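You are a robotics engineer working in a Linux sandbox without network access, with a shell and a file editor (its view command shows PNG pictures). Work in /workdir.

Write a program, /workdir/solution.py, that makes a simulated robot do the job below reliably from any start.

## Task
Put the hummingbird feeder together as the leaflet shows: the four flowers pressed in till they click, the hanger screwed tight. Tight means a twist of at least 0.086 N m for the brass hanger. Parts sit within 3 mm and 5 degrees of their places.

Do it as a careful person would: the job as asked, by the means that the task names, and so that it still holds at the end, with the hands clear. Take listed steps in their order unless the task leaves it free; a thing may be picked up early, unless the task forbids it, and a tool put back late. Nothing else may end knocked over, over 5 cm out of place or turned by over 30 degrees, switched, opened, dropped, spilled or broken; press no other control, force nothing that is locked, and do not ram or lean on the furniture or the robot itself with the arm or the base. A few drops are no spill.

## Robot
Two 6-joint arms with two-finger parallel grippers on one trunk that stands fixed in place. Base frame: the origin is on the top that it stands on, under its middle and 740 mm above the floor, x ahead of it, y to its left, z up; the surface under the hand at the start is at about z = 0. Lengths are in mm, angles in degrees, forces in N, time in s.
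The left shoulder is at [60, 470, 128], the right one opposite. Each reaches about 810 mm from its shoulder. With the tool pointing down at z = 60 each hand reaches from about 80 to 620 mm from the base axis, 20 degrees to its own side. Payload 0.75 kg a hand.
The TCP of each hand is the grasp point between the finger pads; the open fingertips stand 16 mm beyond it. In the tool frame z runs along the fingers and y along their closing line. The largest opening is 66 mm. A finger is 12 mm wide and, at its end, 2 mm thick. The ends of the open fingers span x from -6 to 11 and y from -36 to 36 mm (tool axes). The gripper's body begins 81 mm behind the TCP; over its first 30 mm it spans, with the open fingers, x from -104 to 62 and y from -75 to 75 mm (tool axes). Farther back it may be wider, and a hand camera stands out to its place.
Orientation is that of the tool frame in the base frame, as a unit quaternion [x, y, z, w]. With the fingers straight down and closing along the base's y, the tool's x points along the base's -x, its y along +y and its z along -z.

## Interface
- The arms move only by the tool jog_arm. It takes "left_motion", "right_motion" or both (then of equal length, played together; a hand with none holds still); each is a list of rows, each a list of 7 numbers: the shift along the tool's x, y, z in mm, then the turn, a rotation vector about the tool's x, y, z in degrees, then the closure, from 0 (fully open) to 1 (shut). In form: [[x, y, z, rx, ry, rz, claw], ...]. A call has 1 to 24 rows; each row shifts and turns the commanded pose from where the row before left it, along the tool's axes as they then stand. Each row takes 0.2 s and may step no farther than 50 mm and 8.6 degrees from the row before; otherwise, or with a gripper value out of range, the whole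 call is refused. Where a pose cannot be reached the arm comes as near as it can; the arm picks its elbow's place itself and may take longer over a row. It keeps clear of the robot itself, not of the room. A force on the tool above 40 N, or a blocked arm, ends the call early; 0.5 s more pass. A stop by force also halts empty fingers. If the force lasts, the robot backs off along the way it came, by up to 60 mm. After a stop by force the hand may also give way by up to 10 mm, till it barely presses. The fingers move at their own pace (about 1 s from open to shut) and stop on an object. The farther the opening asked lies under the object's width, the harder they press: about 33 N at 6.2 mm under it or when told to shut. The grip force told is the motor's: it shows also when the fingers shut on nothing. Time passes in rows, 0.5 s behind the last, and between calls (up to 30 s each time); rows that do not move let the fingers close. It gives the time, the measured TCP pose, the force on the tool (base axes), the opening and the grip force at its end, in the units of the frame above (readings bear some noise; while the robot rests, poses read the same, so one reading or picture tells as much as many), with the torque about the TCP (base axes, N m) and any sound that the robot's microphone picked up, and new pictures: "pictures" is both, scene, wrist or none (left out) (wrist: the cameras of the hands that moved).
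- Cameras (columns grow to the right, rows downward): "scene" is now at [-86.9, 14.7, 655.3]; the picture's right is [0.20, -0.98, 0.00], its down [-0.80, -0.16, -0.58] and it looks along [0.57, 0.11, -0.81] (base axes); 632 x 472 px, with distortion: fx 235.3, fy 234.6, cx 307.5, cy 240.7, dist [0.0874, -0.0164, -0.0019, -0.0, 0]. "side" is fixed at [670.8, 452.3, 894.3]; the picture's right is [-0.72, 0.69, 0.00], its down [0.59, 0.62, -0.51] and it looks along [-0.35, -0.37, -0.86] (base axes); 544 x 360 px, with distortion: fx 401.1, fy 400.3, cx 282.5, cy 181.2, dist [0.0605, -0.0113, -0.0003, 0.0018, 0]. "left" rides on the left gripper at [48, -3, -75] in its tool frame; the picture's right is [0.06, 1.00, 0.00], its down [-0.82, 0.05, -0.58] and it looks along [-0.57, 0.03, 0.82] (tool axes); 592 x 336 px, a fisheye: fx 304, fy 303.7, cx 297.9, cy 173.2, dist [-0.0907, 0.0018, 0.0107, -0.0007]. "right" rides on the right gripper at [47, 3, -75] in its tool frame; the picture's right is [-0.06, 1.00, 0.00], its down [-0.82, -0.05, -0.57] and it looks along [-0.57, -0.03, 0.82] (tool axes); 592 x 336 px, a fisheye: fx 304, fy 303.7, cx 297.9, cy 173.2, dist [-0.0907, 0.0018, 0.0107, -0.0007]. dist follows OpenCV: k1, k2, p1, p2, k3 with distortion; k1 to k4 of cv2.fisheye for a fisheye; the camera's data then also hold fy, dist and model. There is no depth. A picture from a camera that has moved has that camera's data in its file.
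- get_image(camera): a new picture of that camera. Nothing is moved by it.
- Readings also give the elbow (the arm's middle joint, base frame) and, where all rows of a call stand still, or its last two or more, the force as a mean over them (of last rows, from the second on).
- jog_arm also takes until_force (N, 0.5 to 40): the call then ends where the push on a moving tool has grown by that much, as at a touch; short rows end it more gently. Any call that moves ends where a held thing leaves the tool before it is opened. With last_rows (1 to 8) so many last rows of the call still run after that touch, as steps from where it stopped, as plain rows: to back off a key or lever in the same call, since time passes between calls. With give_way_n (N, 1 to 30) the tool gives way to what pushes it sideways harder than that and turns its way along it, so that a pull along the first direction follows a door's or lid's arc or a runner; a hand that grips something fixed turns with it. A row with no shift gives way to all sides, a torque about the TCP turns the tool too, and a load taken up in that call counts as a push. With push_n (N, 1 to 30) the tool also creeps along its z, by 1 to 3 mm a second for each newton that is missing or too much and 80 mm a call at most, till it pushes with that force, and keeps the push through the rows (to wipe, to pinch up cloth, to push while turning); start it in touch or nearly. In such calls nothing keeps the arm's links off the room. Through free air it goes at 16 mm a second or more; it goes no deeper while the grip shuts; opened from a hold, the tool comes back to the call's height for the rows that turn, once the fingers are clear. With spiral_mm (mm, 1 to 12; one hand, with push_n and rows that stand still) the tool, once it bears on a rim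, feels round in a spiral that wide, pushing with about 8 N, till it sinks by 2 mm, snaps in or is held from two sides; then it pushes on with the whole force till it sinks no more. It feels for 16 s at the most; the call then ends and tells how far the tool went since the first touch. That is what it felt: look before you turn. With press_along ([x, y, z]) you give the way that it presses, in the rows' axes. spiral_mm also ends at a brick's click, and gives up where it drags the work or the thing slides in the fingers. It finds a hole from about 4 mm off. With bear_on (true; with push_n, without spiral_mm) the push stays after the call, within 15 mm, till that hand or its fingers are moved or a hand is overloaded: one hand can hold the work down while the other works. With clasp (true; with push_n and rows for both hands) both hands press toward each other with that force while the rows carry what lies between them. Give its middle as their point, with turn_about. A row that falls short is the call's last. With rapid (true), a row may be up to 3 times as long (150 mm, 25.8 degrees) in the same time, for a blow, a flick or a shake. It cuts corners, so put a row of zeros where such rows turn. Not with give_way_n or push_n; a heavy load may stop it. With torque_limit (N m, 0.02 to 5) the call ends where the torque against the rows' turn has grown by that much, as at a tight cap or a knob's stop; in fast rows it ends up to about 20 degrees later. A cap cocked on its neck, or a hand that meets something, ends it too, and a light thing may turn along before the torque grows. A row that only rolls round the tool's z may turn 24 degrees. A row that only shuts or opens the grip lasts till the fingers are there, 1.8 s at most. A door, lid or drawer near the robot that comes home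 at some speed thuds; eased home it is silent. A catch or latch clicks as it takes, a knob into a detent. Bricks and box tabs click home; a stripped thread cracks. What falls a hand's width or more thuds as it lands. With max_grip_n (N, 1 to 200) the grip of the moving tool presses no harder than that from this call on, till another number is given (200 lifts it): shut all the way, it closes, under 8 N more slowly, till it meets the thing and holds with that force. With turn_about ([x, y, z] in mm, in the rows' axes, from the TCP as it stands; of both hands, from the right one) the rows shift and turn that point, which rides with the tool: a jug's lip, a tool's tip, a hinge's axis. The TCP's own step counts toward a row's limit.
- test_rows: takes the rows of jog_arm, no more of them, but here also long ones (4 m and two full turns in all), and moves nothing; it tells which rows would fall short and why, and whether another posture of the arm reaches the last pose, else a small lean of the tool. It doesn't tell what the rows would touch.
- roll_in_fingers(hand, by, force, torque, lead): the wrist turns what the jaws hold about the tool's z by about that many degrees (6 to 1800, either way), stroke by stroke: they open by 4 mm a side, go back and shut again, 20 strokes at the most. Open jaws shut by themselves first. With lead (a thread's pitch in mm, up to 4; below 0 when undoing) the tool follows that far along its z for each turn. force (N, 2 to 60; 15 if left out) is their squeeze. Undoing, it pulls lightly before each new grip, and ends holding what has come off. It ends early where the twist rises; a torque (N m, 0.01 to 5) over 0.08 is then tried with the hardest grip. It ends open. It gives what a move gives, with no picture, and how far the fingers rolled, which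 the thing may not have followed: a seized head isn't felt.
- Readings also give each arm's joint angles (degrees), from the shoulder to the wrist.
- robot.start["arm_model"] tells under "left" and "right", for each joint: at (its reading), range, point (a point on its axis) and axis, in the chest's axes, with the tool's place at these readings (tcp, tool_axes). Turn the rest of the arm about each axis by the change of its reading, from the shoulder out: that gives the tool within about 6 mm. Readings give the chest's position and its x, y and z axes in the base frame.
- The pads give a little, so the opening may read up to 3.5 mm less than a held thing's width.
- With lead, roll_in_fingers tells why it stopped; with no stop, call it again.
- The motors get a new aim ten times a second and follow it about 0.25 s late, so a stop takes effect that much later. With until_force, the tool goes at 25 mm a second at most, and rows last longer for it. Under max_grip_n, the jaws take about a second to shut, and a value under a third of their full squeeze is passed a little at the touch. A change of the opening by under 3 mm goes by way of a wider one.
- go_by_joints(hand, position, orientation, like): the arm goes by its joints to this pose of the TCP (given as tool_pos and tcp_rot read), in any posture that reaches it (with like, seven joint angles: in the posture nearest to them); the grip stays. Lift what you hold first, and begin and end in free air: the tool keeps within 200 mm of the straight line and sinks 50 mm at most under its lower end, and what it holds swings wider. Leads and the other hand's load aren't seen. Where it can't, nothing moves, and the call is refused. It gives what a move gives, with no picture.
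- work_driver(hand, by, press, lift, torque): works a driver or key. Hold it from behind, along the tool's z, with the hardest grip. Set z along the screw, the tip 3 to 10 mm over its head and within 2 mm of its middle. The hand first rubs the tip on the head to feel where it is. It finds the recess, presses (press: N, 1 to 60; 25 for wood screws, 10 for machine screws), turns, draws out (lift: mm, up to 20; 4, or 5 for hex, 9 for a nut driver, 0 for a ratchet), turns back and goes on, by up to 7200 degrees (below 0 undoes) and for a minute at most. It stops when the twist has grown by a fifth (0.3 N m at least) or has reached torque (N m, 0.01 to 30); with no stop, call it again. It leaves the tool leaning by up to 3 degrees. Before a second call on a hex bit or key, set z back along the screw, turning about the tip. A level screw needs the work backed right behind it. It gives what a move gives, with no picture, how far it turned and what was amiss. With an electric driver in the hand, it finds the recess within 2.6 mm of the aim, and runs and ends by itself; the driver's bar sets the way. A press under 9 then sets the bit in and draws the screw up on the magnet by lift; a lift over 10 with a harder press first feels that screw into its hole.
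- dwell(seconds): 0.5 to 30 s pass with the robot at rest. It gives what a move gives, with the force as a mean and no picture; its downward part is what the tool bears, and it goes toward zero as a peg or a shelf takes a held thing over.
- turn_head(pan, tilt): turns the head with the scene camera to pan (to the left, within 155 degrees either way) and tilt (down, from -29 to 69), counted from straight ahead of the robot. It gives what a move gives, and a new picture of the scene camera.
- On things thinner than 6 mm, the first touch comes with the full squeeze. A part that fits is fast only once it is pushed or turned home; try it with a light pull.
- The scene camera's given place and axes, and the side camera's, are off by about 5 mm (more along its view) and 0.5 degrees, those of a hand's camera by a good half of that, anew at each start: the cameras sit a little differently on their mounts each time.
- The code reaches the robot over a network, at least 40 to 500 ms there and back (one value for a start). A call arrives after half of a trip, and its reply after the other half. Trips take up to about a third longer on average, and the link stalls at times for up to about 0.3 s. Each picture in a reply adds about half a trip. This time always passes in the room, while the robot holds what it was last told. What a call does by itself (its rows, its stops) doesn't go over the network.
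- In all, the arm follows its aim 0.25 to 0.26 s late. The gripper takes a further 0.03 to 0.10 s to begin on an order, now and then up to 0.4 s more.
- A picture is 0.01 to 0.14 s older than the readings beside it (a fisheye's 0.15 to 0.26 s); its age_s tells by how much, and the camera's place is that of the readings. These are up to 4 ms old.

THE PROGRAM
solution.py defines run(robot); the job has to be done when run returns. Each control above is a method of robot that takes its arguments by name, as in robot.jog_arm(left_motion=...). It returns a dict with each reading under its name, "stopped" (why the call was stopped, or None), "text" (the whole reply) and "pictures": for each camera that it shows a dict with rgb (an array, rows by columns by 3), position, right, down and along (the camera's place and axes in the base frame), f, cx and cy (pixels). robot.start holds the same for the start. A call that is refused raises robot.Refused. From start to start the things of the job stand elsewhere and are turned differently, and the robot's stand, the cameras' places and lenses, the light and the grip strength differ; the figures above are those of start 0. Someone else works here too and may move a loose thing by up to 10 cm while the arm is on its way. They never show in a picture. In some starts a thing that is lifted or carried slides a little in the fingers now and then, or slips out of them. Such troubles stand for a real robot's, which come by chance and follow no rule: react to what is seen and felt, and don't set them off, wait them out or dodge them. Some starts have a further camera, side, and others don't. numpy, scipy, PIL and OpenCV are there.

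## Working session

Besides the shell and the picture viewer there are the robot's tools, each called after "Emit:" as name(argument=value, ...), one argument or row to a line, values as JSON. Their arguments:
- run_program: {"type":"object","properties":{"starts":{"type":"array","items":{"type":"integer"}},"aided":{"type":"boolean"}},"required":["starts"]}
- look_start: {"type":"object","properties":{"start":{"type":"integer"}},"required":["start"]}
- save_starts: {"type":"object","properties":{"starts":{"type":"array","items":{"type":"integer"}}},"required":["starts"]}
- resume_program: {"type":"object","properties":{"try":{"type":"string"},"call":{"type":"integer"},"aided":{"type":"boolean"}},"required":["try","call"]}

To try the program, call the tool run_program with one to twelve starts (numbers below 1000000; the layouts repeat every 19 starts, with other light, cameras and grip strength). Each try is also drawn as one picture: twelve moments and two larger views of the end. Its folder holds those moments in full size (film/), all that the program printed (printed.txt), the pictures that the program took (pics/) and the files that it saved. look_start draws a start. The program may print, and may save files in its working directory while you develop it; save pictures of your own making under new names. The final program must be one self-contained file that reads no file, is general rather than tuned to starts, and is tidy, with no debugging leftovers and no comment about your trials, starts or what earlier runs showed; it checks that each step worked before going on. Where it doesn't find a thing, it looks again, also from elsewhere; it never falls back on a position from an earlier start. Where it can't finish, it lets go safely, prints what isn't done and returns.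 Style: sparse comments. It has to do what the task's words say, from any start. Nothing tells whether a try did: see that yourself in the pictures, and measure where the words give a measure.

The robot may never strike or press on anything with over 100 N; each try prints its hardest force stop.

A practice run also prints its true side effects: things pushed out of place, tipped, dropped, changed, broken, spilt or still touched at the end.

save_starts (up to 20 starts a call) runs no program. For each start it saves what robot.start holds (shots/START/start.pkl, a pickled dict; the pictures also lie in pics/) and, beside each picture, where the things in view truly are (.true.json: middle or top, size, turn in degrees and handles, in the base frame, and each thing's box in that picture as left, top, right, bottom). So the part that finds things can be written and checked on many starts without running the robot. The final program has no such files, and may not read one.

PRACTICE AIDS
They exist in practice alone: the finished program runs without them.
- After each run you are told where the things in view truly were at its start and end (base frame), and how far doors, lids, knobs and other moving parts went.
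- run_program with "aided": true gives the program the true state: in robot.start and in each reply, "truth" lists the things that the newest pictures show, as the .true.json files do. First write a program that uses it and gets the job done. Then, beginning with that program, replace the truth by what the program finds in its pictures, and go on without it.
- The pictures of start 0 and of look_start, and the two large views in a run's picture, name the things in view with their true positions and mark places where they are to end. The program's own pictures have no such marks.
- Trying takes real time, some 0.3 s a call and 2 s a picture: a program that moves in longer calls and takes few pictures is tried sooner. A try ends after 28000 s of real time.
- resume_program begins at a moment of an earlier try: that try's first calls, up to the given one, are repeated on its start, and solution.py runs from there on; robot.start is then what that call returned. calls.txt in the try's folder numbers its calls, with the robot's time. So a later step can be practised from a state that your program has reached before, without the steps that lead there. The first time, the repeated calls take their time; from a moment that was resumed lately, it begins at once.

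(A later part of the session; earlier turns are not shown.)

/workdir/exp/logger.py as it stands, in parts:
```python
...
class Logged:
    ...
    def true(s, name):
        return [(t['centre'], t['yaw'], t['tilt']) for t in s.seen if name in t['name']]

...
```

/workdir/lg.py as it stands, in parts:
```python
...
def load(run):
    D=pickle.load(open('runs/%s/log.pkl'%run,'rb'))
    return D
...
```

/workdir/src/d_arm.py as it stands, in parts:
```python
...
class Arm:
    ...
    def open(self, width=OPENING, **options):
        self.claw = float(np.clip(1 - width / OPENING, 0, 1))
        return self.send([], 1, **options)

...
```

```bash
cd /workdir && cat src/d_arm.py exp/logger.py exp/e6.py
```

```text
# ---------------------------------------------------------------- arms

BAND = np.radians([0.28, 0.5, 0.45, 0.15, 0.15, 0.3])
SAG = np.radians([0.0, 1.55, 0.7, 0.3, 0.27, 0.0])
BIAS_SPREAD = np.radians([1.2, 0.8, 0.8, 3.0, 2.0, 2.5])
OPENING = 66.0


def about_z(a):
    c, s = np.cos(a), np.sin(a)
    return np.array([[c, -s, 0], [s, c, 0], [0, 0, 1]])


def about_y(a):
    c, s = np.cos(a), np.sin(a)
    return np.array([[c, 0, s], [0, 1, 0], [-s, 0, c]])


def hand_turn(yaw, lean=0.0):
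    """Fingers down with the camera facing the way of yaw; lean swings the tips that way too."""
    return turn(UP, yaw) @ turn(EY, 180 - lean)


class Chain:
    """Nominal kinematics of one arm, with all joints at zero when it points straight up."""

    def __init__(self, model, chest):
        points = np.array(model['point']) + chest
        self.shoulder = points[1]
        upper = points[3] - points[1]
        bend = np.radians(angle(upper, UP) * np.sign(upper[:2] @ (points[5] - points[1])[:2]) - model['at'][1])
        self.upper = norm(upper) * about_y(bend)[:, 2]
        self.fore = norm(points[5] - points[3])
        self.hand = norm(np.array(model['tcp']) + chest - points[5])
        self.limits = np.radians(np.delete(model['range'], 2, axis=0)).T

    def frames(self, q):
        R1 = about_z(q[0])
        R2 = R1 @ about_y(q[1])
        R3 = R2 @ about_y(q[2])
        R5 = R3 @ about_z(q[3]) @ about_y(q[4])
        elbow = self.shoulder + R2 @ self.upper
        wrist = elbow + self.fore * R3[:, 2]
        axes = np.array([UP, R1[:, 1], R1[:, 1], R3[:, 2], R5[:, 1], R5[:, 2]])
        points = np.array([self.shoulder, self.shoulder, elbow, wrist, wrist, wrist])
        return Pose(wrist + self.hand * R5[:, 2], R5 @ about_z(q[5])), axes, points

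    def pose(self, q):
        return self.frames(q)[0]

    def jacobian(self, q, point=None):
        pose, axes, points = self.frames(q)
        return np.vstack([np.cross(axes, (pose.p if point is None else point) - points).T, axes.T])

    def gravity(self, q):
        """How heavily each joint is loaded, with 1 for the arm stretched out level."""
        pose, axes, points = self.frames(q)
        masses = ((points[1] + points[2]) / 2, 0.8, 2), ((points[2] + points[3]) / 2, 0.9, 4), ((points[3] + pose.p) / 2, 0.9, 6)
        load = sum(weight * np.cross(axes, place - points)[:, 2] * (np.arange(6) < joints) for place, weight, joints in masses)
        return load / [1, 1160, 495, 90, 90, 1]

    def joints(self, pose, roll_near=0.0):
        """Joint angles for the pose; out of reach, those that point the stretched arm at it."""
        wrist = pose.p - self.hand * pose.axis - self.shoulder
        a, b, d = norm(self.upper), self.fore, norm(wrist)
        bend = np.arctan2(self.upper[0], self.upper[2])
        q = np.zeros(6)
        q[0] = np.arctan2(wrist[1], wrist[0])
        q[1] = np.arctan2(norm(wrist[:2]), wrist[2]) - np.arccos(np.clip((a * a + d * d - b * b) / (2 * a * d), -1, 1)) - bend
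        q[2] = np.arccos(np.clip((d * d - a * a - b * b) / (2 * a * b), -1, 1)) + bend
        W = (about_z(q[0]) @ about_y(q[1] + q[2])).T @ pose.R
        q[3] = np.arctan2(W[1, 2], W[0, 2])
        q[4] = np.arccos(np.clip(W[2, 2], -1, 1))
        q[5] = roll_near + wrap(np.arctan2(W[2, 1], -W[2, 0]) - roll_near, 2 * np.pi)
        return q


class Arm:
    """One arm. q is what its joints read, aim what they were told, bias how far they truly lie from q."""

    def __init__(self, robot, side):
        self.robot, self.side = robot, side
        self.chain = Chain(robot.start['arm_model'][side], np.array(robot.start['chest position']))
        self.bias = np.zeros(6)
        self.claw = 0.0
        self.take(robot.start)
        self.rebase()
        self.told_mount = self.mount = self.read.inv() * View(robot.start['pictures'][side]).pose

    def take(self, reply):
        self.reply = reply
        self.read = Pose(reply[self.side + '_tool_pos'], Rotation.from_quat(reply[self.side + '_tcp_rot']).as_matrix())
        self.q = self.chain.joints(self.read, np.radians(reply[self.side + '_joint angles'][6]))
        self.width = reply[self.side + '_grip_width']
        self.force = np.array(reply[self.side + '_wrist_force'])

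    def rebase(self):
        self.aim = self.q + SAG * self.chain.gravity(self.q)
        self.play = np.zeros(6)

    @property
    def pose(self):
        return self.chain.pose(self.q + self.bias)

    def solve(self, pose, roll_near=None):
        return self.chain.joints(pose, self.q[5] if roll_near is None else roll_near) - self.bias

    def send(self, aims, wait=0, **options):
        """Runs the command through these joint angles, one to a row."""
        aims = list(aims) + [aims[-1] if len(aims) else self.aim] * wait
        for first in range(0, len(aims), 24):
            rows = []
            for aim in aims[first:first + 24]:
                step = self.chain.pose(self.aim).inv() * self.chain.pose(aim)
                rows.append([float(x) for x in (*step.p, *np.degrees(log(step.R)), self.claw)])
                self.play = np.clip(self.play + aim - self.aim, -BAND, BAND)
                self.aim = aim
            self.take(self.robot.jog_arm(**{self.side + '_motion': rows}, **options))
            if self.reply['stopped'] or 'out of reach' in self.reply['text']:
                self.rebase()
                return False
        return True

    def between(self, q0, q1, step=35, spin=6.5):
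        """Joint angles along a level arc about the shoulder from q0 to q1."""
        chain = self.chain
        a, b = chain.pose(q0), chain.pose(q1)
        ra, rb = a.p - chain.shoulder, b.p - chain.shoulder
        sweep = wrap(heading(rb) - heading(ra))
        rb, axis = turn(UP, -sweep) @ rb, turn(UP, -sweep) @ b.axis
        n = max(1, int(np.ceil(norm(b.p - a.p) / step)))
        while True:
            path = []
            for t in np.arange(1, n + 1) / n:
                around = turn(UP, t * sweep)
                q = chain.joints(Pose(chain.shoulder + around @ (ra + t * (rb - ra)),
                                      swing(UP, around @ (a.axis + t * (axis - a.axis)))))
                q[5] = q0[5] + t * (q1[5] - q0[5])
                path.append(q)
            path[-1] = q1
            poses = [a] + [chain.pose(q) for q in path]
            steps = np.array([p.error_to(r) for p, r in zip(poses, poses[1:])])
            excess = max(norm(steps[:, :3]).max() / min(1.3 * step, 38), np.degrees(norm(steps[:, 3:])).max() / spin)
            if excess <= 1 or n > 150:
                return path
            n = max(n + 1, int(n * excess))

    def follow(self, path, wait=0, **options):
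        """Leads the joints along the path, ahead of their friction and sag."""
        base = self.aim - self.q - self.play - SAG * self.chain.gravity(self.q)
        aims, play, last = [], self.play, self.q
        for q in path:
            moved = abs(q - last) > np.radians(0.04)
            play, last = np.where(moved, BAND * np.sign(q - last), play), np.where(moved, q, last)
            aims.append(q + base + play + SAG * self.chain.gravity(q))
        return self.send(aims, wait, **options)

    def go(self, q, step=35, wait=0, **options):
        return self.follow(self.between(self.q, q, step), wait, **options)

    def move(self, pose, step=35, wait=0, **options):
        return self.go(self.solve(pose), step, wait, **options)

    def settle(self, pose, within=0.8, tries=3):
        for _ in range(tries):
            error = self.pose.error_to(pose)
            if norm(error[:3]) < within and np.degrees(norm(error[3:])) < 1:
                break
            self.move(pose, wait=1)

    def nudge(self, point, shift):
        """Shifts a point of the hand sideways by the two light wrist joints, which stick least."""
        J = self.chain.jacobian(self.q + self.bias, point)[:2, 3:5]
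        q = self.q.copy()
        q[3:5] += np.linalg.solve(J.T @ J + 400 * np.eye(2), J.T @ shift[:2])
        return self.follow([q], wait=2)

    def open(self, width=OPENING, **options):
        self.claw = float(np.clip(1 - width / OPENING, 0, 1))
        return self.send([], 1, **options)

    def look(self):
        picture = self.robot.get_image(camera=self.side)['pictures'][self.side]
        view = View(picture)
        self.q = view.q = self.chain.joints(view.pose * self.told_mount.inv(), self.q[5])
        view.pose = self.pose * self.mount
        view.hide_dark()
        for hull in finger_hulls(self.width):
            view.hide(self.pose(hull))
        return view

    def find_fingers(self):
        """Sets the camera's place on the hand by where it sees the open fingers."""
        view = View(self.robot.get_image(camera=self.side)['pictures'][self.side], self.told_mount)
        view.hidden[:] = 255
        view.hidden[:215, 90:-90] = view.hidden[:300, 200:-200] = 0
        found = fit(view, Shape('dark', finger_hulls(self.width)), Pose(), reach=24, slack=3, tilt=0.3, spin=0.3)
        if found.good(0.75):
            self.mount = found.pose.inv() * self.told_mount
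        return found


class Survey:
    """Learns both arms' joint biases from their views of big parts that stand on the table."""

    def __init__(self, arms):
        self.arms, self.places, self.sights = list(arms), [], []

    def new_place(self, pose):
        self.places.append(np.array([*pose.p[:2], np.radians(heading(pose.R[:, 0]))]))
        return len(self.places) - 1

    def pose(self, place, z=0.0):
        x, y, yaw = self.places[place]
        return Pose([x, y, z], about_z(yaw))

    def add(self, arm, view, found, place, z=0.0):
        floor = np.diag(np.square([0.6, 0.6, 0.6, 0.004, 0.004, 0.006]))
        weight = np.linalg.inv(np.linalg.inv(found.info + np.diag([1e-4] * 3 + [1] * 3)) + floor)
        self.sights.append((arm, view.q, arm.mount * view.pose.inv() * found.pose, weight, place, z))
        for _ in range(3):
            self.refine()
        view.pose = arm.chain.pose(view.q + arm.bias) * arm.mount

    def refine(self):
        n = 12 + 3 * len(self.places)
        H, g = np.eye(n) * 1e-6, np.zeros(n)
        H[:12, :12] += np.diag(np.tile(BIAS_SPREAD, 2) ** -2.0)
        g[:12] = -H[:12, :12] @ np.concatenate([arm.bias for arm in self.arms])
        for arm, q, in_hand, weight, place, z in self.sights:
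            seen = arm.chain.pose(q + arm.bias) * in_hand
            error = seen.error_to(self.pose(place, z))
            J = np.zeros((6, n))
            first = 6 * self.arms.index(arm)
            J[:, first:first + 6] = arm.chain.jacobian(q + arm.bias, seen.p)
            J[[0, 1, 5], 12 + 3 * place + np.arange(3)] = -1
            weight = weight / np.sqrt(1 + error @ weight @ error / 20)
            H += J.T @ weight @ J
            g += J.T @ weight @ error
        step = np.linalg.solve(H, g)
        for k, arm in enumerate(self.arms):
            arm.bias = arm.bias + step[6 * k:6 * k + 6]
        self.places = [place + move for place, move in zip(self.places, step[12:].reshape(-1, 3))]


import pickle, time, traceback


class Logged:
    def __init__(s, robot):
        s.robot, s.start, s.Refused, s.log, s.pics, s.tag, s.arms, s.last, s.notes = robot, robot.start, robot.Refused, [], [], '', {}, robot.start, []
        s.truth = {}
        s.out = open('notes.txt', 'w')

    def __getattr__(s, name):
        def call(**k):
            r = getattr(s.robot, name)(**k)
            if 'clock' in r:
                s.last = {a: b for a, b in r.items() if a != 'pictures'}
                s.log.append(dict(call=name, args=k, tag=s.tag, r=s.last, aim={h: a.aim.copy() for h, a in s.arms.items()}, play={h: a.play.copy() for h, a in s.arms.items()}))
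                extra = [l for l in r['text'].split('\n') if not l.startswith(('left_', 'right_', 'clock', 'chest', 'head pan', 'left joints allow', 'right joints allow'))]
                if extra: s.say('  >>', ' | '.join(extra))
            for h, p in (r.get('pictures') or {}).items():
                pic = {a: b for a, b in p.items() if a != 'rgb'}
                pic['jpg'] = cv2.imencode('.jpg', p['rgb'][..., ::-1], [cv2.IMWRITE_JPEG_QUALITY, 97, cv2.IMWRITE_JPEG_SAMPLING_FACTOR, 0x111111])[1]
                s.pics.append(dict(h=h, tag=s.tag, pic=pic, truth=r.get('truth'), r=s.last, n=len(s.log), bias={h: a.bias.copy() for h, a in s.arms.items()}, mount={h: a.mount.__dict__ for h, a in s.arms.items()}, fits=[]))
            if r.get('truth'): s.seen = r['truth']
            return r
        return call

    def say(s, *a):
        with np.printoptions(precision=2, suppress=True, linewidth=200):
            print('[%d %.0fs p%d]' % (len(s.log), s.last['clock'], len(s.pics) - 1), *[round(float(x), 2) if isinstance(x, float) else x for x in a], file=s.out, flush=True)

    def true(s, name):
        return [(t['centre'], t['yaw'], t['tilt']) for t in s.seen if name in t['name']]

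    def save(s):
        pickle.dump(dict(log=s.log, pics=s.pics, start={a: b for a, b in s.start.items() if a != 'pictures'}), open('log.pkl', 'wb'))


def ev(a, b):
    return a.error_to(b) * [1, 1, 1, 57.3, 57.3, 57.3]


def run(robot):
    robot = Logged(robot)
    try:
        job(robot)
    except Exception:
        robot.say(traceback.format_exc())
    robot.save()


def job(robot):
    say = robot.say
    A = robot.arms = {h: Arm(robot, h) for h in ('left', 'right')}
    L, R = A['left'], A['right']
    S = Survey(A.values())
    T = {}
    for t in robot.start['truth']:
        T.setdefault(t['name'].split()[-1], []).append(Pose([*t['centre'][:2], t['foot_top_z'][0]], turn(UP, t['yaw'])))
    def az(a, p): return heading(p - a.chain.shoulder)
    def home(a): return Pose([260, 330 if a is L else -330, 230], hand_turn(az(a, np.array([260, 330 if a is L else -330, 0]))))
    def view_pose(a, c, dy=0, lean=0, dist=200, side=0):
        Rr = turn(level(az(a, c)), side) @ hand_turn(az(a, c) + dy, lean)
        return Pose(c - Rr @ (unit([-0.42, 0, 0.89]) * dist + np.array([48, 0, -75.])), Rr)
    def to(a, pose, **k): return a.go(a.solve(pose, 0), **k)
    def grasp_pose(point, Rr): return Pose(point - Rr @ TIP, Rr)
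    for a in (L, R):
        h = home(a)
        a.take(robot.go_by_joints(hand=a.side, position=h.p.tolist(), orientation=Rotation.from_matrix(h.R).as_quat().tolist()))
        a.aim = a.chain.joints(h); a.play = np.clip(a.aim - a.q - SAG * a.chain.gravity(a.q), -BAND, BAND)
        F = a.find_fingers(); say(a.side, 'fingers', F.share, F.pose.p)
    def calibrate(a, pose, place=None, n=2):
        for dy, lean, side in ((0, 10, 0), (40, 25, 10))[:n]:
            to(a, view_pose(a, pose([0, 0, 30]), dy, lean, 230, side), wait=3)
            v = a.look()
            F = search(v, BASIN, [pose], 40, tilt=8, spin=10)
            if F.good():
                place = S.new_place(F.pose) if place is None else place
                S.add(a, v, F, place); pose = S.pose(place)
        say('bias', np.degrees(L.bias), np.degrees(R.bias), pose.p, robot.true('basin'))
        return pose, place
    basin, _ = calibrate(L, T['basin'][0])

    def tr(n, near=None):
        t = robot.true(n)
        if near is not None and t: t = [min(t, key=lambda x: norm(np.array(x[0]) - near))]
        return ' '.join('%d,%d,%d/%d/%d' % (*c, y, k) for c, y, k in t)
    def pick(a, name, shape, pose, depth, width, yaw, lift, lean=0, spins=(0,)):
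        top = shape.points[:, 2].max()
        Rr = hand_turn(yaw, lean)
        a.claw = 1 - width / 66
        for up, rad in ((55, 60), (15, 15)):
            to(a, grasp_pose(pose([0, 0, top + up]), Rr), wait=2)
            v = a.look(); F = search(v, shape, [pose * Pose(R=turn(UP, s)) for s in spins], rad, tilt=1, slack=(15, 15, 2)); say(name, F.share, F.count, ev(pose, F.pose))
            if F.good(.4): pose = F.pose
        g = grasp_pose(pose([0, 0, depth]), Rr)
        a.move(g, 10, wait=1); a.settle(g, 1.2)
        a.open(0)
        v = a.look(); F = fit(v, shape, pose); held = a.pose.inv() * F.pose; say('held', a.width, F.share, F.count, ev(pose, F.pose))
        a.move(a.pose.shifted(lift * UP), 15, wait=2)
        v = a.look(); F = fit(v, shape, a.pose * held); say('lifted', a.width, F.share, F.count, ev(a.pose * held, F.pose), tr(name, F.pose.p))
        return a.pose.inv() * F.pose
    held = pick(L, 'basin', BASIN, basin, 55, 30, az(L, basin.p), 35)
    others = [p.p for n in ('flower', 'cup', 'hanger') for p in T[n]]
    def room(p):
        b = np.maximum(abs(T['board'][0].inv()(p)[:2]) - [105, 65], 0)
        return min([norm(p[:2] - o[:2]) - 35 for o in others] + [norm(b) - 5, norm(p[:2] - T['cover'][0].p[:2]) - 85, norm(p) - 125]) - 95
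    spots = [np.array([x, y, 0.]) for x in range(120, 420, 10) for y in range(-150, 200, 10)]
    spot = min(spots, key=lambda p: max(max(norm((p - a.chain.shoulder)[:2]) for a in (L, R)), 500) + 1000 * (room(p) < 0) - .1 * min(room(p), 30))
    goal = Pose(spot, turn(UP, az(L, spot) - az(L, basin.p)) @ turn(UP, heading(basin.R[:, 0])))
    L.move(goal.shifted(35 * UP) * held.inv(), 25, wait=1)
    L.move(goal.shifted(-2 * UP) * held.inv(), 8, wait=1)
    L.open(30); L.move(L.pose.shifted(70 * UP), 20)
    basin, place = calibrate(L, goal, n=1)
    to(L, home(L))
    basin, place = calibrate(R, basin, place)
    def watch(a): to(a, view_pose(a, basin([0, 0, 60]), 0, 35, 260), wait=1)
    watch(R)
    held = pick(L, 'cover', COVER, T['cover'][0], 14, 56, az(L, T['cover'][0].p), 95)
    now = L.pose * held
    yaw = heading(now.R[:, 0]) + az(L, basin.p) - az(L, now.p)
    L.move(Pose(basin([0, 0, 95]), turn(UP, yaw)) * held.inv(), 25, wait=2)
    anchor = BASIN
    def observe(eye, a, name, shape, target):
        v = eye.look(); C = search(v, shape, [a.pose * held], 6, tilt=3)
        v.hide(C.pose(shape.points)); B = search(v, anchor, [basin], 8, tilt=2)
        seen = basin * B.pose.inv() * C.pose
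        say(eye.side[0], name, round(C.share, 2), C.count, round(B.share, 2), B.count, 'rel', seen.p - target, 'tilt', np.degrees(seen.axis)[:2].round(1), 'F', a.force, tr(name, seen.p), tr('basin'))
        return seen
    def insert(eye, a, name, shape, target, hover, floor, other=None):
        for k in range(3):
            seen = observe(eye, a, name, shape, target)
            goal = Pose(target + hover * UP, swing(seen.axis, UP) @ seen.R)
            if k and norm((seen.p - goal.p)[:2]) < 1: break
            a.move(goal * seen.inv() * a.pose, 6, wait=2)
        if other: observe(other, a, name, shape, target)
        for k in range(12):
            z = a.pose.p[2]
            a.move(a.pose.shifted(-(4 if seen.p[2] > target[2] - 8 else 10) * UP), 2, wait=1)
            seen = observe(eye, a, name, shape, target)
            if seen.p[2] < floor or a.force[2] > 9: break
        if other: observe(other, a, name, shape, target)
        return seen
    seen = insert(R, L, 'cover', COVER, basin([0, 0, 68]), 4, 0)
    L.open(56); L.move(L.pose.shifted(70 * UP), 20, wait=1)
    robot.tag = 'seated'
    v = R.look(); C = fit(v, COVER, seen); v.hide(C.pose(COVER.points)); B = search(v, BASIN, [basin], 8)
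    seat = B.pose.inv() * C.pose; say('seat', seat.p, np.degrees(seat.axis), tr('cover'))
    for dy, lean in ((0, 0), (40, 20)):
        to(L, view_pose(L, basin([0, 0, 30]), dy, lean, 230), wait=2); L.look()
    robot.tag = ''
    z = seat.p[2]; up = z * UP
    anchor = Shape('red', [h + up for h in COVER.hulls], [PERCH], [(x, y, c + z, *r) for x, y, c, *r in COVER.rims[1:]], drum=(74, 31))
    basin = Pose(B.pose.p * [1, 1, 0], turn(UP, heading(C.pose.R[:, 0])))
    watch(L)
    flowers = [Pose([*t['centre'][:2], 0], turn(UP, t['yaw'])) for t in robot.start['truth'] if 'flower' in t['name'] and not t['tilt']]
    flowers.sort(key=lambda f: norm(f.p - R.chain.shoulder))
    for k, f in enumerate(flowers[:2]):
        to(R, Pose([*R.pose.p[:2], 170], hand_turn(az(R, R.pose.p)))); to(R, Pose([*f.p[:2], 170], hand_turn(az(R, f.p))))
        held = pick(R, 'flower', FLOWER, f, 13, 48, az(R, f.p), 120, spins=(0, 24, 48))
        port = sorted(basin(PORTS + up), key=lambda p: -norm(p - R.chain.shoulder))[k]
        Rr = hand_turn(heading(port - basin.p))
        to(R, Pose(grasp_pose(port + 80 * UP, Rr).p, Rr)); R.move(grasp_pose(port + 28 * UP, Rr), 15, wait=2)
        seen = insert(R, R, 'flower', FLOWER, port, 3, port[2] - 7.5, L)
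        R.open(44); R.move(R.pose.shifted(25 * UP), 10, wait=1); held = R.pose.inv() * seen
        seen = observe(R, R, 'flower', FLOWER, port); observe(L, R, 'flower', FLOWER, port)
        R.open(0); g = grasp_pose(seen([0, 0, 28]), Rr); R.move(g, 8, wait=1); R.settle(g)
        for j in range(9):
            R.move(R.pose.shifted(-4 * UP), 2, wait=1); L.look()
            say('press', R.pose(TIP) - port, R.force, tr('flower', port))
            if R.force[2] > 24: break
        R.move(R.pose.shifted(25 * UP), 10); R.open(); R.move(R.pose.shifted(10 * UP), 10, wait=1); held = R.pose.inv() * seen
        observe(R, R, 'flower', FLOWER, port); observe(L, R, 'flower', FLOWER, port)
    R.move(R.pose.shifted(60 * UP)); to(L, home(L)); watch(R)
    held = pick(L, 'cup', CUP, T['cup'][0], 8, 66, az(L, T['cup'][0].p), 95)
    now = L.pose * held
    L.move(Pose(basin([0, 0, 92]), turn(UP, heading(now.R[:, 0]) + az(L, basin.p) - az(L, now.p))) * held.inv(), 25, wait=2)
    insert(L, L, 'cup', CUP, basin([0, 0, 77]), 3, 0, R)
    L.open(); L.move(L.pose.shifted(70 * UP), 20, wait=1); L.look(); say('cup', tr('cup'))
    watch(L)
    h = T['hanger'][0]
    to(R, Pose([*R.pose.p[:2], 200], hand_turn(az(R, R.pose.p)))); to(R, Pose([*h.p[:2], 200], hand_turn(az(R, h.p))))
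    held = pick(R, 'hanger', HANGER, h, 46, 36, az(R, h.p) + wrap(heading(h.R[:, 0]) - az(R, h.p), 180), 100)
    Rr = hand_turn(az(R, basin.p) + 100)
    to(R, Pose(basin([0, 0, 100 + 46 + 16]), Rr), wait=2)
    insert(R, R, 'hanger', HANGER, basin([0, 0, 77]), 3, 0, L)
    for k in range(8):
        for j in range(2):
            R.send([R.aim + np.radians([0, 0, 0, 0, 0, 7.5 * i]) for i in range(1, 13)], 1); L.look()
            say('turn', np.degrees(R.q[5]), np.degrees(R.aim - R.q)[5], R.reply['right_torque'], R.force, R.width, R.pose.p[2], tr('hanger'), tr('basin'))
        z = R.pose.p[2]
        R.move(R.pose.shifted(3 * UP)); R.open(44); R.send([R.aim - np.radians([0, 0, 0, 0, 0, 7.5 * i]) for i in range(1, 25)], 1)
        held = R.pose.inv() * Pose(basin([0, 0, 70]), turn(UP, heading(R.pose.R[:, 0])))
        v = R.look(); v = L.look(); say('regrip', R.pose.p[2], tr('hanger'))
        R.open(0); R.move(R.pose.shifted(-3 * UP))
    R.open(44); R.move(R.pose.shifted(60 * UP), 20, wait=1); L.look(); R.look()
```

View /workdir/start0/pics/000_scene.png

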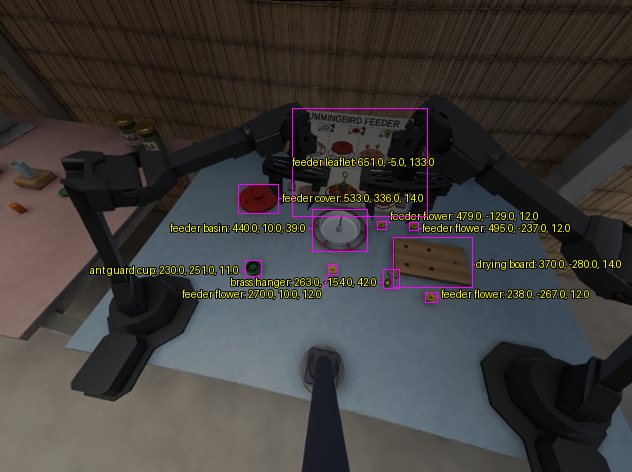

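```bash
cd /workdir && cat dev.py lg.py mont.py build.sh; ls runs shots; ls runs/008_start1 shots/1 shots/1/pics; python3 -c "
import json,glob
f=sorted(glob.glob('shots/13/pics/*scene*.true.json'))[0]
for t in json.load(open(f)) if isinstance(json.load(open(f)),list) else [json.load(open(f))]: print(t)
"
```

```text
import glob,pickle,json
for f in sorted(glob.glob('src/[a-z]_*.py')): exec(open(f).read())
np.set_printoptions(precision=2,suppress=True,linewidth=200)
from lg import load,img,pic
from mont import mont
_st=pickle.load(open('shots/0/start.pkl','rb'))
CH={h:Chain(_st['arm_model'][h],np.array(_st['chest position'])) for h in ('left','right')}
def tool(r,h): return Pose(r[h+'_tool_pos'],Rotation.from_quat(r[h+'_tcp_rot']).as_matrix())
def joints(r,h): return CH[h].joints(tool(r,h),np.radians(r[h+'_joint angles'][6]))
def ev(a,b): return a.error_to(b)*[1,1,1,57.3,57.3,57.3]
def draw(v,shape,pose,size=300,hidden=None,box=None):
    X,D,off=find_edges(v,shape,pose,2,3,v.hidden if hidden is None else hidden)
    uv=v.project(pose(shape.points)); lo=np.maximum(uv.min(0)-12,0); hi=np.minimum(uv.max(0)+12,v.rgb.shape[1::-1]); c=(lo+hi)/2; w=max(20,(hi-lo).max())
    if box: c,w=np.array(box[:2]),box[2]
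    s=size/w; M=np.array([[s,0,size/2-s*c[0]],[0,s,size/2-s*c[1]]])
    im=cv2.warpAffine(v.rgb[...,::-1].astype(np.uint8),M,(size,size),flags=cv2.INTER_CUBIC)
    for p,o in zip(v.project(pose(X)),off):
        cv2.circle(im,tuple(np.int32((M@np.r_[p,1])*16)),14,(0,255,0) if abs(o)<1 else (255,0,255),-1,cv2.LINE_AA,4)
    return im
def view_of(p,bias=None):
    h=p['h']; v=View(pic(p))
    if h in CH:
        T=tool(p['r'],h); v.tool=CH[h].pose(joints(p['r'],h)+(p['bias'][h] if bias is None else bias[h])); v.pose=v.tool*Pose(**p['mount'][h])
        v.hide_dark()
        for hull in finger_hulls(p['r'][h+'_grip_width']): v.hide(v.tool(hull))
    return v
def true_pose(t,mid):
    return Pose(np.array(t['centre'])-mid*UP,turn(UP,t['yaw']))
import pickle, cv2, numpy as np, sys
from mont import mont
def load(run):
    D=pickle.load(open('runs/%s/log.pkl'%run,'rb'))
    return D
def img(p): return cv2.imdecode(p['pic']['jpg'],1)
def pic(p): return dict(p['pic'],rgb=img(p)[...,::-1])
if __name__=='__main__':
    # lg.py cols scale run:i,j run:k ...   (suffix r = rotate 180)
    ims=[]
    for a in sys.argv[3:]:
        run,ids=a.split(':'); D=load(run)
        for i in ids.split(','):
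            im=img(D['pics'][int(i.rstrip('r'))])
            if im.shape[0]==336: im=im[:,46:-46]
            im=np.uint8(255*(im/255.)**.8)
            if i.endswith('r'): im=im[::-1,::-1]
            im=np.ascontiguousarray(im); cv2.putText(im,run+':'+i,(3,12),0,.4,(0,255,255),1); ims.append(im)
    mont(ims,int(sys.argv[1]),'v/a.png',float(sys.argv[2]))
import sys, cv2, numpy as np
def mont(files, cols, out, scale=1.0, crop=None):
    ims=[]
    for f in files:
        im=cv2.imread(f) if isinstance(f,str) else f
        if crop: im=im[crop[1]:crop[3],crop[0]:crop[2]]
        im=cv2.resize(im,None,fx=scale,fy=scale,interpolation=cv2.INTER_CUBIC if scale>1 else cv2.INTER_AREA)
        if isinstance(f,str): cv2.putText(im,'/'.join(f.split('/')[-3:]).replace('pics/',''),(3,12),0,0.4,(0,255,255),1)
        ims.append(im)
    h=max(i.shape[0] for i in ims); w=max(i.shape[1] for i in ims)
    rows=(len(ims)+cols-1)//cols
    M=np.zeros((rows*h,cols*w,3),np.uint8)
    for k,i in enumerate(ims):
        M[k//cols*h:k//cols*h+i.shape[0],k%cols*w:k%cols*w+i.shape[1]]=i
    cv2.imwrite(out,M)
if __name__=='__main__':
    mont(sys.argv[4:],int(sys.argv[2]),sys.argv[1],float(sys.argv[3]))
#!/bin/bash
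# usage: build.sh [extra files]
cat src/[a-z]_*.py "$@" > solution.py; python3 -m py_compile solution.py && wc -l solution.py
runs:
002_start2
003_start2
003_start5
005_start12
005_start16
006_start16
006_start22
006_start26
006_start7
007_start1
007_start13
007_start2
007_start5
008_start1
008_start13
008_start5

shots:
0
1
10
1000
11
12
13
14
15
16
17
18
19
2
21
23
24
29
3
32
35
37
4
40
5
54321
6
7
8
9
999999
runs/008_start1:
calls.txt
film
film.png
log.pkl
notes.txt
pics
printed.txt
solution.py

shots/1:
pics
start.pkl

shots/1/pics:
000_left.json
000_left.png
000_left.true.json
000_right.json
000_right.png
000_right.true.json
000_scene.json
000_scene.png
000_scene.true.json
000_side.json
000_side.png
000_side.true.json
{'time_s': 0.0, 'things': [{'name': 'feeder basin', 'centre': [313.0, 139.0, 39.0], 'size': [190.0, 187.0, 78.0], 'yaw': 23.0, 'tilt': 0, 'foot_top_z': [0.0, 78.0], 'box': [246, 224, 312, 279]}, {'name': 'feeder cover', 'centre': [491.0, 415.0, 14.0], 'size': [153.0, 153.0, 28.0], 'yaw': -10.0, 'tilt': 0, 'foot_top_z': [0.0, 28.0], 'box': [183, 181, 232, 217]}, {'name': 'ant guard cup', 'centre': [211.0, 311.0, 11.0], 'size': [48.0, 48.0, 22.0], 'yaw': 120.0, 'tilt': 0, 'foot_top_z': [0.0, 22.0], 'box': [200, 265, 220, 283]}, {'name': 'brass hanger', 'centre': [408.0, -320.0, 42.0], 'size': [36.0, 19.0, 83.0], 'yaw': 164.0, 'tilt': 0, 'foot_top_z': [0.0, 83.0], 'box': [433, 221, 451, 243]}, {'name': 'feeder flower', 'centre': [251.0, -240.0, 12.0], 'size': [28.0, 28.0, 24.0], 'yaw': -22.0, 'tilt': 0, 'foot_top_z': [0.0, 24.0], 'box': [412, 276, 424, 287]}, {'name': 'feeder flower', 'centre': [516.0, -50.0, 12.0], 'size': [28.0, 28.0, 24.0], 'yaw': -75.0, 'tilt': 0, 'foot_top_z': [0.0, 24.0], 'box': [344, 198, 352, 207]}, {'name': 'feeder flower', 'centre':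 [301.0, -316.0, 11.0], 'size': [28.0, 28.0, 24.0], 'yaw': 151.0, 'tilt': 74, 'foot_top_z': [-11.0, 33.0], 'box': [438, 266, 449, 277]}, {'name': 'feeder flower', 'centre': [537.0, 72.0, 12.0], 'size': [28.0, 28.0, 24.0], 'yaw': -102.0, 'tilt': 0, 'foot_top_z': [0.0, 24.0], 'box': [307, 190, 315, 199]}, {'name': 'drying board', 'centre': [370.0, -180.0, 14.0], 'size': [210.0, 130.0, 28.0], 'yaw': -90.0, 'tilt': 0, 'foot_top_z': [0.0, 28.0], 'box': [353, 223, 432, 269]}, {'name': 'feeder leaflet', 'centre': [712.0, 185.0, 133.0], 'size': [420.0, 193.0, 265.0], 'yaw': -90.0, 'tilt': 0, 'foot_top_z': [0.0, 265.0], 'box': [215, 72, 354, 184]}]}
```

```bash
cd /workdir && cut -c1-210 runs/008_start13/notes.txt | head -30; echo ------; grep -v ' turn ' runs/008_start5/notes.txt | cut -c1-200 | sed -n '18,200p' | grep -v press | head -70
```

```text
[1 2s p0] left fingers 0.95 [ 0.66  3.48 -0.05]
[2 4s p1] right fingers 1.0 [0.62 3.77 1.65]
[4 11s p3] bias [ 0.   -0.15  0.04 -0.72  0.55  0.51] [0. 0. 0. 0. 0. 0.] [310.64 138.62   0.  ] [([313.0, 139.0, 39.0], 23.0, 0)]
[5 15s p4] basin 0.93 217 [-0.47 -0.17  0.03  0.1  -0.12 -0.05]
[6 17s p5] basin 0.9 195 [ 0.16 -0.03  0.4  -0.01 -0.03  0.06]
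[8 21s p6] held 5.5 0.89 137 [ 1.55  0.92 -0.1   0.06  0.01  0.05]
[9 24s p7] lifted 5.5 0.87 133 [ 0.17 -0.08 -0.05 -0.13  0.04 -0.07] 314,140,73/23/0
[14 35s p8] bias [ 0.   -0.24  0.12 -0.74  0.49  0.55] [0. 0. 0. 0. 0. 0.] [232.89   2.82   0.  ] [([236.0, 2.0, 39.0], 6.0, 0)]
[17 45s p10] bias [ 0.87 -0.44  0.36 -0.71  0.43  0.62] [-1.37 -0.45  0.2   5.31 -2.14 -0.68] [239.72   6.65   0.  ] [([236.0, 2.0, 39.0], 6.0, 0)]
[19 52s p11] cover 1.0 209 [-2.25  4.57  2.14 -0.   -0.22  1.27]
[20 54s p12] cover 0.04 9 [-0.18 -3.62 -0.47 -0.25 -0.14  2.98]
[24 61s p13] held 0.0 0.04 7 [-7.21 -3.3  -5.79  1.31 -0.72 14.87]
[25 64s p14] lifted 0.0 0.0 0 [0. 0. 0. 0. 0. 0.] 419,407,14/-10/0
[26 70s p15] r cover 0.04 6 0.92 291 rel [ 0.99 -0.14 36.13] tilt [-1.3  1.7] F [-3.3  9.2 -2.2] 419,407,14/-10/0 236,2,39/6/0
[27 73s p16] r cover 0.0 0 0.96 261 rel [-1.01  0.65 -0.29] tilt [ 0.9 -1.4] F [0.1 0.8 2.2] 419,407,14/-10/0 236,2,39/6/0
[28 75s p17] r cover 0.0 0 0.96 261 rel [-0.81 -0.51  0.17] tilt [ 0.5 -0.5] F [  4.7 -10.6   0.7] 419,407,14/-10/0 236,2,39/6/0
[29 77s p18] r cover 0.0 0 0.97 255 rel [-1.44 -0.29 -5.39] tilt [ 0.3 -0.5] F [ 2.2 -5.2  1. ] 419,407,14/-10/0 236,2,39/6/0
[30 80s p19] r cover 0.0 0 0.96 254 rel [ 2.02 -0.71 -6.31] tilt [ 0.1 -0.4] F [ 1.4 -1.3  2.1] 419,407,14/-10/0 236,2,39/6/0
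[31 82s p20] r cover 0.0 0 0.97 251 rel [-1.46 -0.57 -8.56] tilt [ 0.1 -0.5] F [ 1.2 -1.8  2.6] 419,407,14/-10/0 236,2,39/6/0
[32 85s p21] r cover 0.0 0 0.96 242 rel [  0.14  -0.   -17.96] tilt [-0.1  0. ] F [-2.   3.1  1. ] 419,407,14/-10/0 235,2,39/6/0
[33 88s p22] r cover 0.16 35 0.97 155 rel [ -8.78 -26.85 -31.3 ] tilt [2.8 5.5] F [ 1.3 -0.5  5.2] 419,407,14/-10/0 232,0,39/5/0
[34 90s p23] r cover 0.16 33 0.96 153 rel [ -6.62 -23.17 -32.85] tilt [3.5 6.3] F [0.8 0.1 2.3] 419,407,14/-10/0 228,-2,39/5/0
[35 93s p24] r cover 0.17 33 0.94 148 rel [ -6.11 -21.13 -33.28] tilt [3.2 7.1] F [0.2 1.8 2.1] 419,407,14/-10/0 226,-4,39/5/0
[36 96s p25] r cover 0.19 36 0.97 116 rel [ -4.89 -25.02 -32.78] tilt [4.2 4.9] F [ 0.6 -1.5  3.7] 419,407,14/-10/0 224,-6,39/5/0
[37 99s p26] r cover 0.14 22 0.94 154 rel [ 21.2    2.41 -62.69] tilt [ 2.7 -0.2] F [-0.3 -0.6  1.9] 419,407,14/-10/0 224,-7,39/6/0
[38 102s p27] r cover 0.0 0 0.95 213 rel [ 10.47   8.65 -78.68] tilt [-0.1 -0.1] F [ 0.2 -1.2  2.8] 419,407,14/-10/0 224,-7,39/6/0
[40 111s p28] seat [ 45.55  32.72 -24.14] [ -9.47 -12.08  55.2 ] 419,407,14/-10/0
[46 126s p31] flower 0.96 69 [ 3.96  2.47  7.85  0.16 -0.57 54.88]
[47 128s p32] flower 0.92 83 [ 0.13 -0.44 -0.82 -0.63 -0.3  72.15]
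[52 136s p33] held 26.5 0.85 56 [-0.05 -0.71 -0.82 -1.13  1.69 -0.63]
------
[32 64s p19] r cover 0.89 170 0.97 281 rel [ 3.2  -0.47  2.88] tilt [-0.2  0.3] F [ 1.2 -3.  11.9] 233,1,84/-119/0 229,0,39/119/0
[34 68s p20] seat [ -2.79 -14.84  56.78] [ 5.37 -9.26 56.29] 229,0,34/-121/0
[40 81s p23] flower 0.95 71 [ 1.98  0.54  8.41  0.13 -0.35 54.52]
[41 82s p24] flower 0.88 83 [-0.45  0.19 -0.32  0.17  0.01 -0.23]
[43 85s p25] held 27.0 0.71 61 [-1.68 -0.28 -1.65 -0.13  1.73 -0.02]
[44 88s p26] lifted 27.0 0.75 64 [ 0.17  0.38 -0.12  1.29 -0.3   0.08] 458,-355,135/-163/1
[46 93s p27] r flower 0.93 79 0.27 48 rel [ 1.27  5.6  17.18] tilt [1.1 0.9] F [2.6 7.6 0. ] 261,42,88/-121/0 229,0,39/119/0
[47 95s p28] r flower 0.96 81 0.05 11 rel [ 3.53 -5.26 -7.84] tilt [ 0.3 -0. ] F [ 5.3 12.5  0.5] 261,37,70/-121/1 229,0,39/119/0
[48 97s p29] r flower 0.96 81 0.28 49 rel [-3.3   6.35 17.77] tilt [-0.4 -0.7] F [ -2.8 -10.5  -2.7] 257,42,87/-121/2 229,0,39/119/0
[49 99s p30] l flower 0.91 20 0.64 238 rel [ 9.33 -6.59 -9.14] tilt [-0.2 -0.1] F [ 3.7 11.2 -0.3] 259,36,68/-121/1 229,0,39/119/0
[50 100s p31] r flower 0.94 79 0.05 10 rel [ 4.07 -3.58 -9.91] tilt [0.4 0.5] F [-1.4 -2.8  0.6] 259,36,67/-121/1 229,0,39/119/0
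[50 100s p32] l flower 0.8 20 0.64 240 rel [  9.93  -6.98 -10.9 ] tilt [ 0.1 -1.2] F [-1.4 -2.8  0.6] 259,36,67/-121/1 229,0,39/119/0
[52 103s p33] r flower 0.12 12 0.3 58 rel [ 7.22 -4.27  4.58] tilt [ 0.3 -6. ] F [ 0.2  1.1 -3.2] 260,36,44/-120/0 229,0,39/119/0
[52 103s p34] l flower 0.0 0 0.62 243 rel [ 13.79 -12.61  -9.54] tilt [0.4 0.3] F [ 0.2  1.1 -3.2] 260,36,44/-120/0 229,0,39/119/0
[67 124s p44] r flower 0.13 12 0.28 59 rel [20.22 -1.85 -6.78] tilt [ -1.3 -13.6] F [ 0.1  0.9 -2.5] 260,36,44/-120/0 229,0,39/119/0
[67 124s p45] l flower 0.0 0 0.62 242 rel [ 14.53 -14.57   4.56] tilt [-1.1 -6.1] F [ 0.1  0.9 -2.5] 260,36,44/-120/0 229,0,39/119/0
[70 130s p46] flower 0.99 75 [ 2.52 -0.27  8.19  0.03 -0.3  54.14]
[71 131s p47] flower 0.0 0 [ 7.95  6.36  0.   -0.1  -0.06 24.  ]
[74 135s p48] held 0.0 0.0 0 [0. 0. 0. 0. 0. 0.]
[75 138s p49] lifted 0.0 0.21 11 [-0.86  6.28 -6.67 -0.27 -1.76 -0.76] 541,-235,11/-123/74
[77 144s p50] r flower 0.0 0 0.75 142 rel [-4.02 -2.83 25.88] tilt [ 0.2 -2.7] F [-0.2  1.5  1.8] 260,36,44/-120/0 229,0,39/119/0
[78 146s p51] r flower 0.0 0 0.09 20 rel [  6.74   0.42 -17.02] tilt [1.7 3. ] F [-2.9 -9.6 -1.1] 260,36,44/-120/0 229,0,39/119/0
[79 148s p52] r flower 0.0 0 0.0 0 rel [-4.52 -2.55  0.58] tilt [-1.1 -1.3] F [ 4.5 10.6 -0.4] 260,36,44/-120/0 229,0,39/119/0
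[80 150s p53] l flower 0.0 0 0.61 236 rel [1.98 0.18 6.99] tilt [-0.  -0.6] F [0.  0.1 0.5] 260,36,44/-120/0 229,0,39/119/0
[81 151s p54] r flower 0.0 0 0.25 50 rel [1.93 9.3  7.76] tilt [1.7 0.7] F [-0.6  1.4  2.5] 260,36,44/-120/0 229,0,39/119/0
[82 153s p55] r flower 0.0 0 0.23 50 rel [3.11 8.09 2.25] tilt [ 3.5 -1.4] F [-0.6  0.4  3. ] 260,36,44/-120/0 229,0,39/119/0
[83 154s p56] r flower 0.0 0 0.29 60 rel [3.56 3.08 7.13] tilt [ 7.2 -0.5] F [-0.4  0.2  2.5] 260,36,44/-120/0 229,0,39/119/0
[84 156s p57] r flower 0.0 0 0.06 14 rel [ 1.9  -1.21 -5.34] tilt [ 0.3 -0.4] F [-0.2  0.7  3.1] 260,36,44/-120/0 229,0,39/119/0
[85 158s p58] r flower 0.0 0 0.05 11 rel [ -4.47  -2.65 -16.18] tilt [ 0.1 -0.4] F [-0.2  1.8  1.6] 260,36,44/-120/0 229,0,39/119/0
[85 158s p59] l flower 0.0 0 0.64 235 rel [  2.94  -1.07 -14.17] tilt [-0.1 -0.6] F [-0.2  1.8  1.6] 260,36,44/-120/0 229,0,39/119/0
[87 161s p60] r flower 0.0 0 0.72 137 rel [-6.64 -8.08  1.34] tilt [-1.  -1.9] F [-1.1 -1.  -3.2] 260,36,44/-120/0 229,0,39/119/0
[87 161s p61] l flower 0.0 0 0.62 235 rel [ -1.74   1.31 -16.11] tilt [ 0.1 -0.7] F [-1.1 -1.  -3.2] 260,36,44/-120/0 229,0,39/119/0
[104 184s p71] r flower 0.0 0 0.26 49 rel [-10.99  -9.82   5.41] tilt [-0.  -2.8] F [-0.4  1.5 -3.1] 260,36,44/-120/0 229,0,39/119/0
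[104 184s p72] l flower 0.0 0 0.61 233 rel [-4.26 -4.45  1.01] tilt [-1.1 -2.1] F [-0.4  1.5 -3.1] 260,36,44/-120/0 229,0,39/119/0
[108 193s p73] cup 0.82 156 [ 2.71  2.79 -1.98  0.22  0.12  0.4 ]
[109 195s p74] cup 0.64 174 [ 0.15 -0.48  0.18  0.01 -0.3  -0.09]
[112 199s p75] held 43.5 0.45 136 [ 0.54  0.89  0.21 -0.12  0.29  3.18]
[113 202s p76] lifted 43.5 0.4 101 [ 0.24 -0.08 -0.34 -0.04 -0.21 -0.23] 257,347,107/161/0
[114 206s p77] l cup 0.42 111 0.39 55 rel [-7.34 -1.78 22.44] tilt [-0.7  9.6] F [-3.6  9.9 -2. ] 222,-3,104/122/0 229,0,39/119/0
[115 208s p78] l cup 0.39 105 0.29 61 rel [-2.43 -0.14  5.11] tilt [ 0.  -1.9] F [-5.2 11.8 -2.4] 230,-1,85/122/10 229,0,39/119/0
[116 209s p79] l cup 0.4 105 0.33 66 rel [11.28  3.87  0.78] tilt [1.1 0.6] F [  3.9 -12.7  -0.4] 233,-2,78/122/8 232,-1,39/119/0
[117 211s p80] r cup 0.67 42 0.58 209 rel [-1.12 -2.06 -7.05] tilt [-0.8 -7.8] F [-1.9  9.5 -1.5] 226,-4,80/123/9 227,-3,39/119/0
[118 213s p81] l cup 0.4 108 0.26 51 rel [-5.03 -5.11 -3.58] tilt [-0.5 -3.1] F [ 1.6 -1.5  1.8] 226,-5,80/123/8 227,-4,39/119/0
[119 214s p82] l cup 0.38 101 0.27 51 rel [-3.66 -8.17 -5.09] tilt [-0.3 -6.5] F [ 1.5 -2.1  2.4] 226,-5,76/123/8 226,-4,39/119/0
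[120 216s p83] l cup 0.39 106 0.25 49 rel [-2.81 -7.97 -6.62] tilt [ 0.2 -6.3] F [ 2.  -2.   3.7] 226,-5,73/123/8 226,-5,39/119/0
[121 217s p84] l cup 0.39 104 0.19 43 rel [ -8.4  -10.55 -16.27] tilt [-1.7 -6.1] F [0.1 2.6 3.9] 226,-5,71/123/7 226,-5,39/119/0
[122 220s p85] l cup 0.35 94 0.28 66 rel [ -5.26  -3.44 -15.75] tilt [-2.5  3.5] F [ 1.2 -1.1  5.3] 226,-6,62/123/6 226,-6,39/119/0
[123 222s p86] l cup 0.46 126 0.75 153 rel [ 4.04 -5.67 -2.73] tilt [-2.4 -1.1] F [ 2.5 -2.6 14.7] 226,-7,60/123/3 226,-7,39/119/0
[123 222s p87] r cup 0.5 32 0.57 192 rel [ -1.24  -4.04 -26.1 ] tilt [-2.  -0.9] F [ 2.5 -2.6 14.7] 226,-7,60/123/3 226,-7,39/119/0
[125 225s p88] cup 226,-7,59/123/0
[129 234s p89] hanger 0.45 30 [ 5.51  4.18 -0.32  0.16  0.35  0.72]
[130 235s p90] hanger 0.5 42 [ 0.14  0.38 -0.11 -0.13 -0.22 -0.6 ]
[134 240s p91] held 4.7 0.38 18 [ 1.03  3.06 -1.98  8.97  1.58  0.73]
[135 243s p92] lifted 4.7 0.5 23 [  0.25   4.64 -15.16  -0.41  -4.21  15.91] 384,-141,152/88/1
[136 246s p93] r hanger 0.5 20 0.71 120 rel [-13.34   9.11  14.26] tilt [ 7.2 -2.6] F [-3.2 -7.5 -2.5] 234,-2,141/170/2 226,-7,39/119/0
[137 248s p94] r hanger 0.33 16 0.3 73 rel [14.39 -8.16 13.79] tilt [2.2 0.6] F [ 3.9 10.4  0.9] 242,-9,128/170/6 226,-7,39/119/0
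[138 250s p95] r hanger 0.3 13 0.71 137 rel [-4.54  5.38 -6.12] tilt [-0.4 -0.9] F [3.4 9.6 1.9] 228,-2,121/169/8 226,-7,39/119/0
[139 252s p96] l hanger 0.0 0 0.6 247 rel [ 4.61 -0.99 -5.5 ] tilt [-0.5  1.4] F [-1.1 -0.8 -4.5] 230,-6,130/170/8 226,-7,39/119/0
[140 253s p97] r hanger 0.28 13 0.72 139 rel [-3.56  0.84  2.93] tilt [-2.4  2.2] F [-0.3  3.4  1.2] 230,-6,124/170/8 226,-7,39/119/0
[141 255s p98] r hanger 0.37 17 0.71 137 rel [-4.06  1.71 -1.62] tilt [-0.9  1.8] F [0.6 4.7 5.7] 230,-6,121/170/8 226,-7,39/119/0
[142 256s p99] r hanger 0.21 12 0.71 139 rel [-1.1   1.   13.88] tilt [4.1 1.3] F [1.6 5.7 9.4] 230,-5,121/170/8 226,-7,39/119/0
[142 256s p100] l hanger 0.0 0 0.6 246 rel [  5.99   2.46 -14.19] tilt [-0.7  0.6] F [1.6 5.7 9.4] 231,-5,121/170/8 226,-7,39/119/0
[148 272s p104] regrip 147.41 250,-82,34/-8/109
[156 289s p108] regrip 146.49 250,-82,34/-8/109
[164 307s p112] regrip 147.98 250,-82,34/-8/109
[172 324s p116] regrip 146.75 250,-82,34/-8/109
[180 341s p120] regrip 147.71 250,-82,34/-8/109
[188 359s p124] regrip 147.02 250,-82,34/-8/109
[196 377s p128] regrip 147.64 250,-82,34/-8/109
[204 394s p132] regrip 147.92 250,-82,34/-8/109
```

```bash
cd /workdir && python3 - <<'E'
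import json,glob,numpy as np
for s in range(19):
    T=json.load(open('shots/%d/pics/000_scene.true.json'%s))['things']
    o=[]
    for t in T:
        n=t['name'].split()[-1][:2]
        c=t['centre']
        o.append('%s%d,%d'%(n,c[0],c[1])+('/%d'%t['yaw'] if n in('bo','le') else '')+('T%d'%t['tilt'] if t['tilt'] else '')+('Z' if n=='ha' and c[2]>50 else ''))
    print(s,' '.join(o))
E
```

```text
0 ba440,10 co533,336 cu230,251 ha263,-154 fl495,-237 fl479,-129 fl270,10 fl238,-267 bo370,-280/-90 le651,-5/-90
1 ba351,80 co306,442 cu132,141 ha245,-99 fl479,-273 fl534,-28 fl241,-183 fl499,-217 bo370,-180/-90 le641,309/-86
2 ba402,85 co413,483 cu376,285 ha400,-278Z fl248,-258T180 fl496,-118 fl253,-342 fl211,-93 bo370,-180/-90 le675,286/-93
3 ba412,108 co366,336 cu229,131 ha492,-130Z fl176,-215 fl481,-51 fl196,10 fl249,30 bo429,-213/-112 le679,279/-86
4 ba379,40 co366,303 cu195,213 ha321,-431T96 fl200,-162 fl488,-372 fl174,-216 fl458,-152 bo351,-271/-89 le709,126/-89
5 ba372,87 co456,388 cu256,344 ha382,-141Z fl460,-356 fl238,-177T180 fl503,-161 fl499,-267 bo352,-197/-95 le692,228/-94
6 ba402,-95 co380,143 cu154,179 ha209,-300 fl211,-140 fl481,-364 fl262,-198 fl428,-288 bo320,-330/-90 le618,-67/-92
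7 ba218,49 co316,280 cu143,259 ha237,-204Z fl547,-119 fl409,-61 fl240,-124 fl384,0 le584,268/-86 bo283,-272/-90
8 ba444,166 co345,431 cu204,234 ha411,-219Z fl389,11 fl128,-64 fl373,-383 fl530,-27 bo370,-180/-90 le704,168/-85
9 ba391,4 co192,300 cu224,36 ha490,-255 fl362,-145 fl214,-115 fl150,-229 fl480,-183 bo370,-280/-90 le702,88/-88
10 ba364,141 co356,435 cu107,106 ha265,-272 fl466,-219 fl279,-37 fl491,-27 fl291,-66T75 bo370,-180/-90 le679,297/-88
11 ba433,145 co390,398 cu156,196 ha485,-234Z fl266,-10 fl353,-30 fl265,-308 fl174,-168 bo431,-217/-99 le705,127/-92
12 ba188,85 co296,356 cu158,284 ha189,-114Z fl305,-188 fl423,-194 fl356,9 fl137,-300 le532,138/-88 bo188,-184/-92
13 ba313,139 co491,415 cu211,311 ha408,-320 fl251,-240 fl516,-50 fl301,-316T74 fl537,72 bo370,-180/-90 le712,185/-90
14 ba391,140 co333,458 cu106,206 ha277,-41 fl522,-113 fl480,-291 fl552,-35 fl536,-268 bo370,-180/-90
15 ba422,172 co256,422 cu160,174 ha235,-156 fl555,-47T74 fl305,-54 fl442,-315 fl211,-212 bo466,-121/-85 le672,231/-91
16 ba270,27 co366,266 cu195,350 ha204,-259T96 fl521,-314 fl114,-92 fl504,-111 fl383,-393 bo320,-230/-90 le666,159/-91
17 ba362,161 co296,410 cu108,98 ha222,-244 fl429,-167 fl487,-356 fl297,-4 fl129,-28 bo320,-230/-90 le643,196/-86
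18 ba269,-67 co311,308 cu34,245 ha86,-261 fl290,-525 fl364,-371 fl127,-329 fl420,-307 bo220,-330/-90 ja570,800
```

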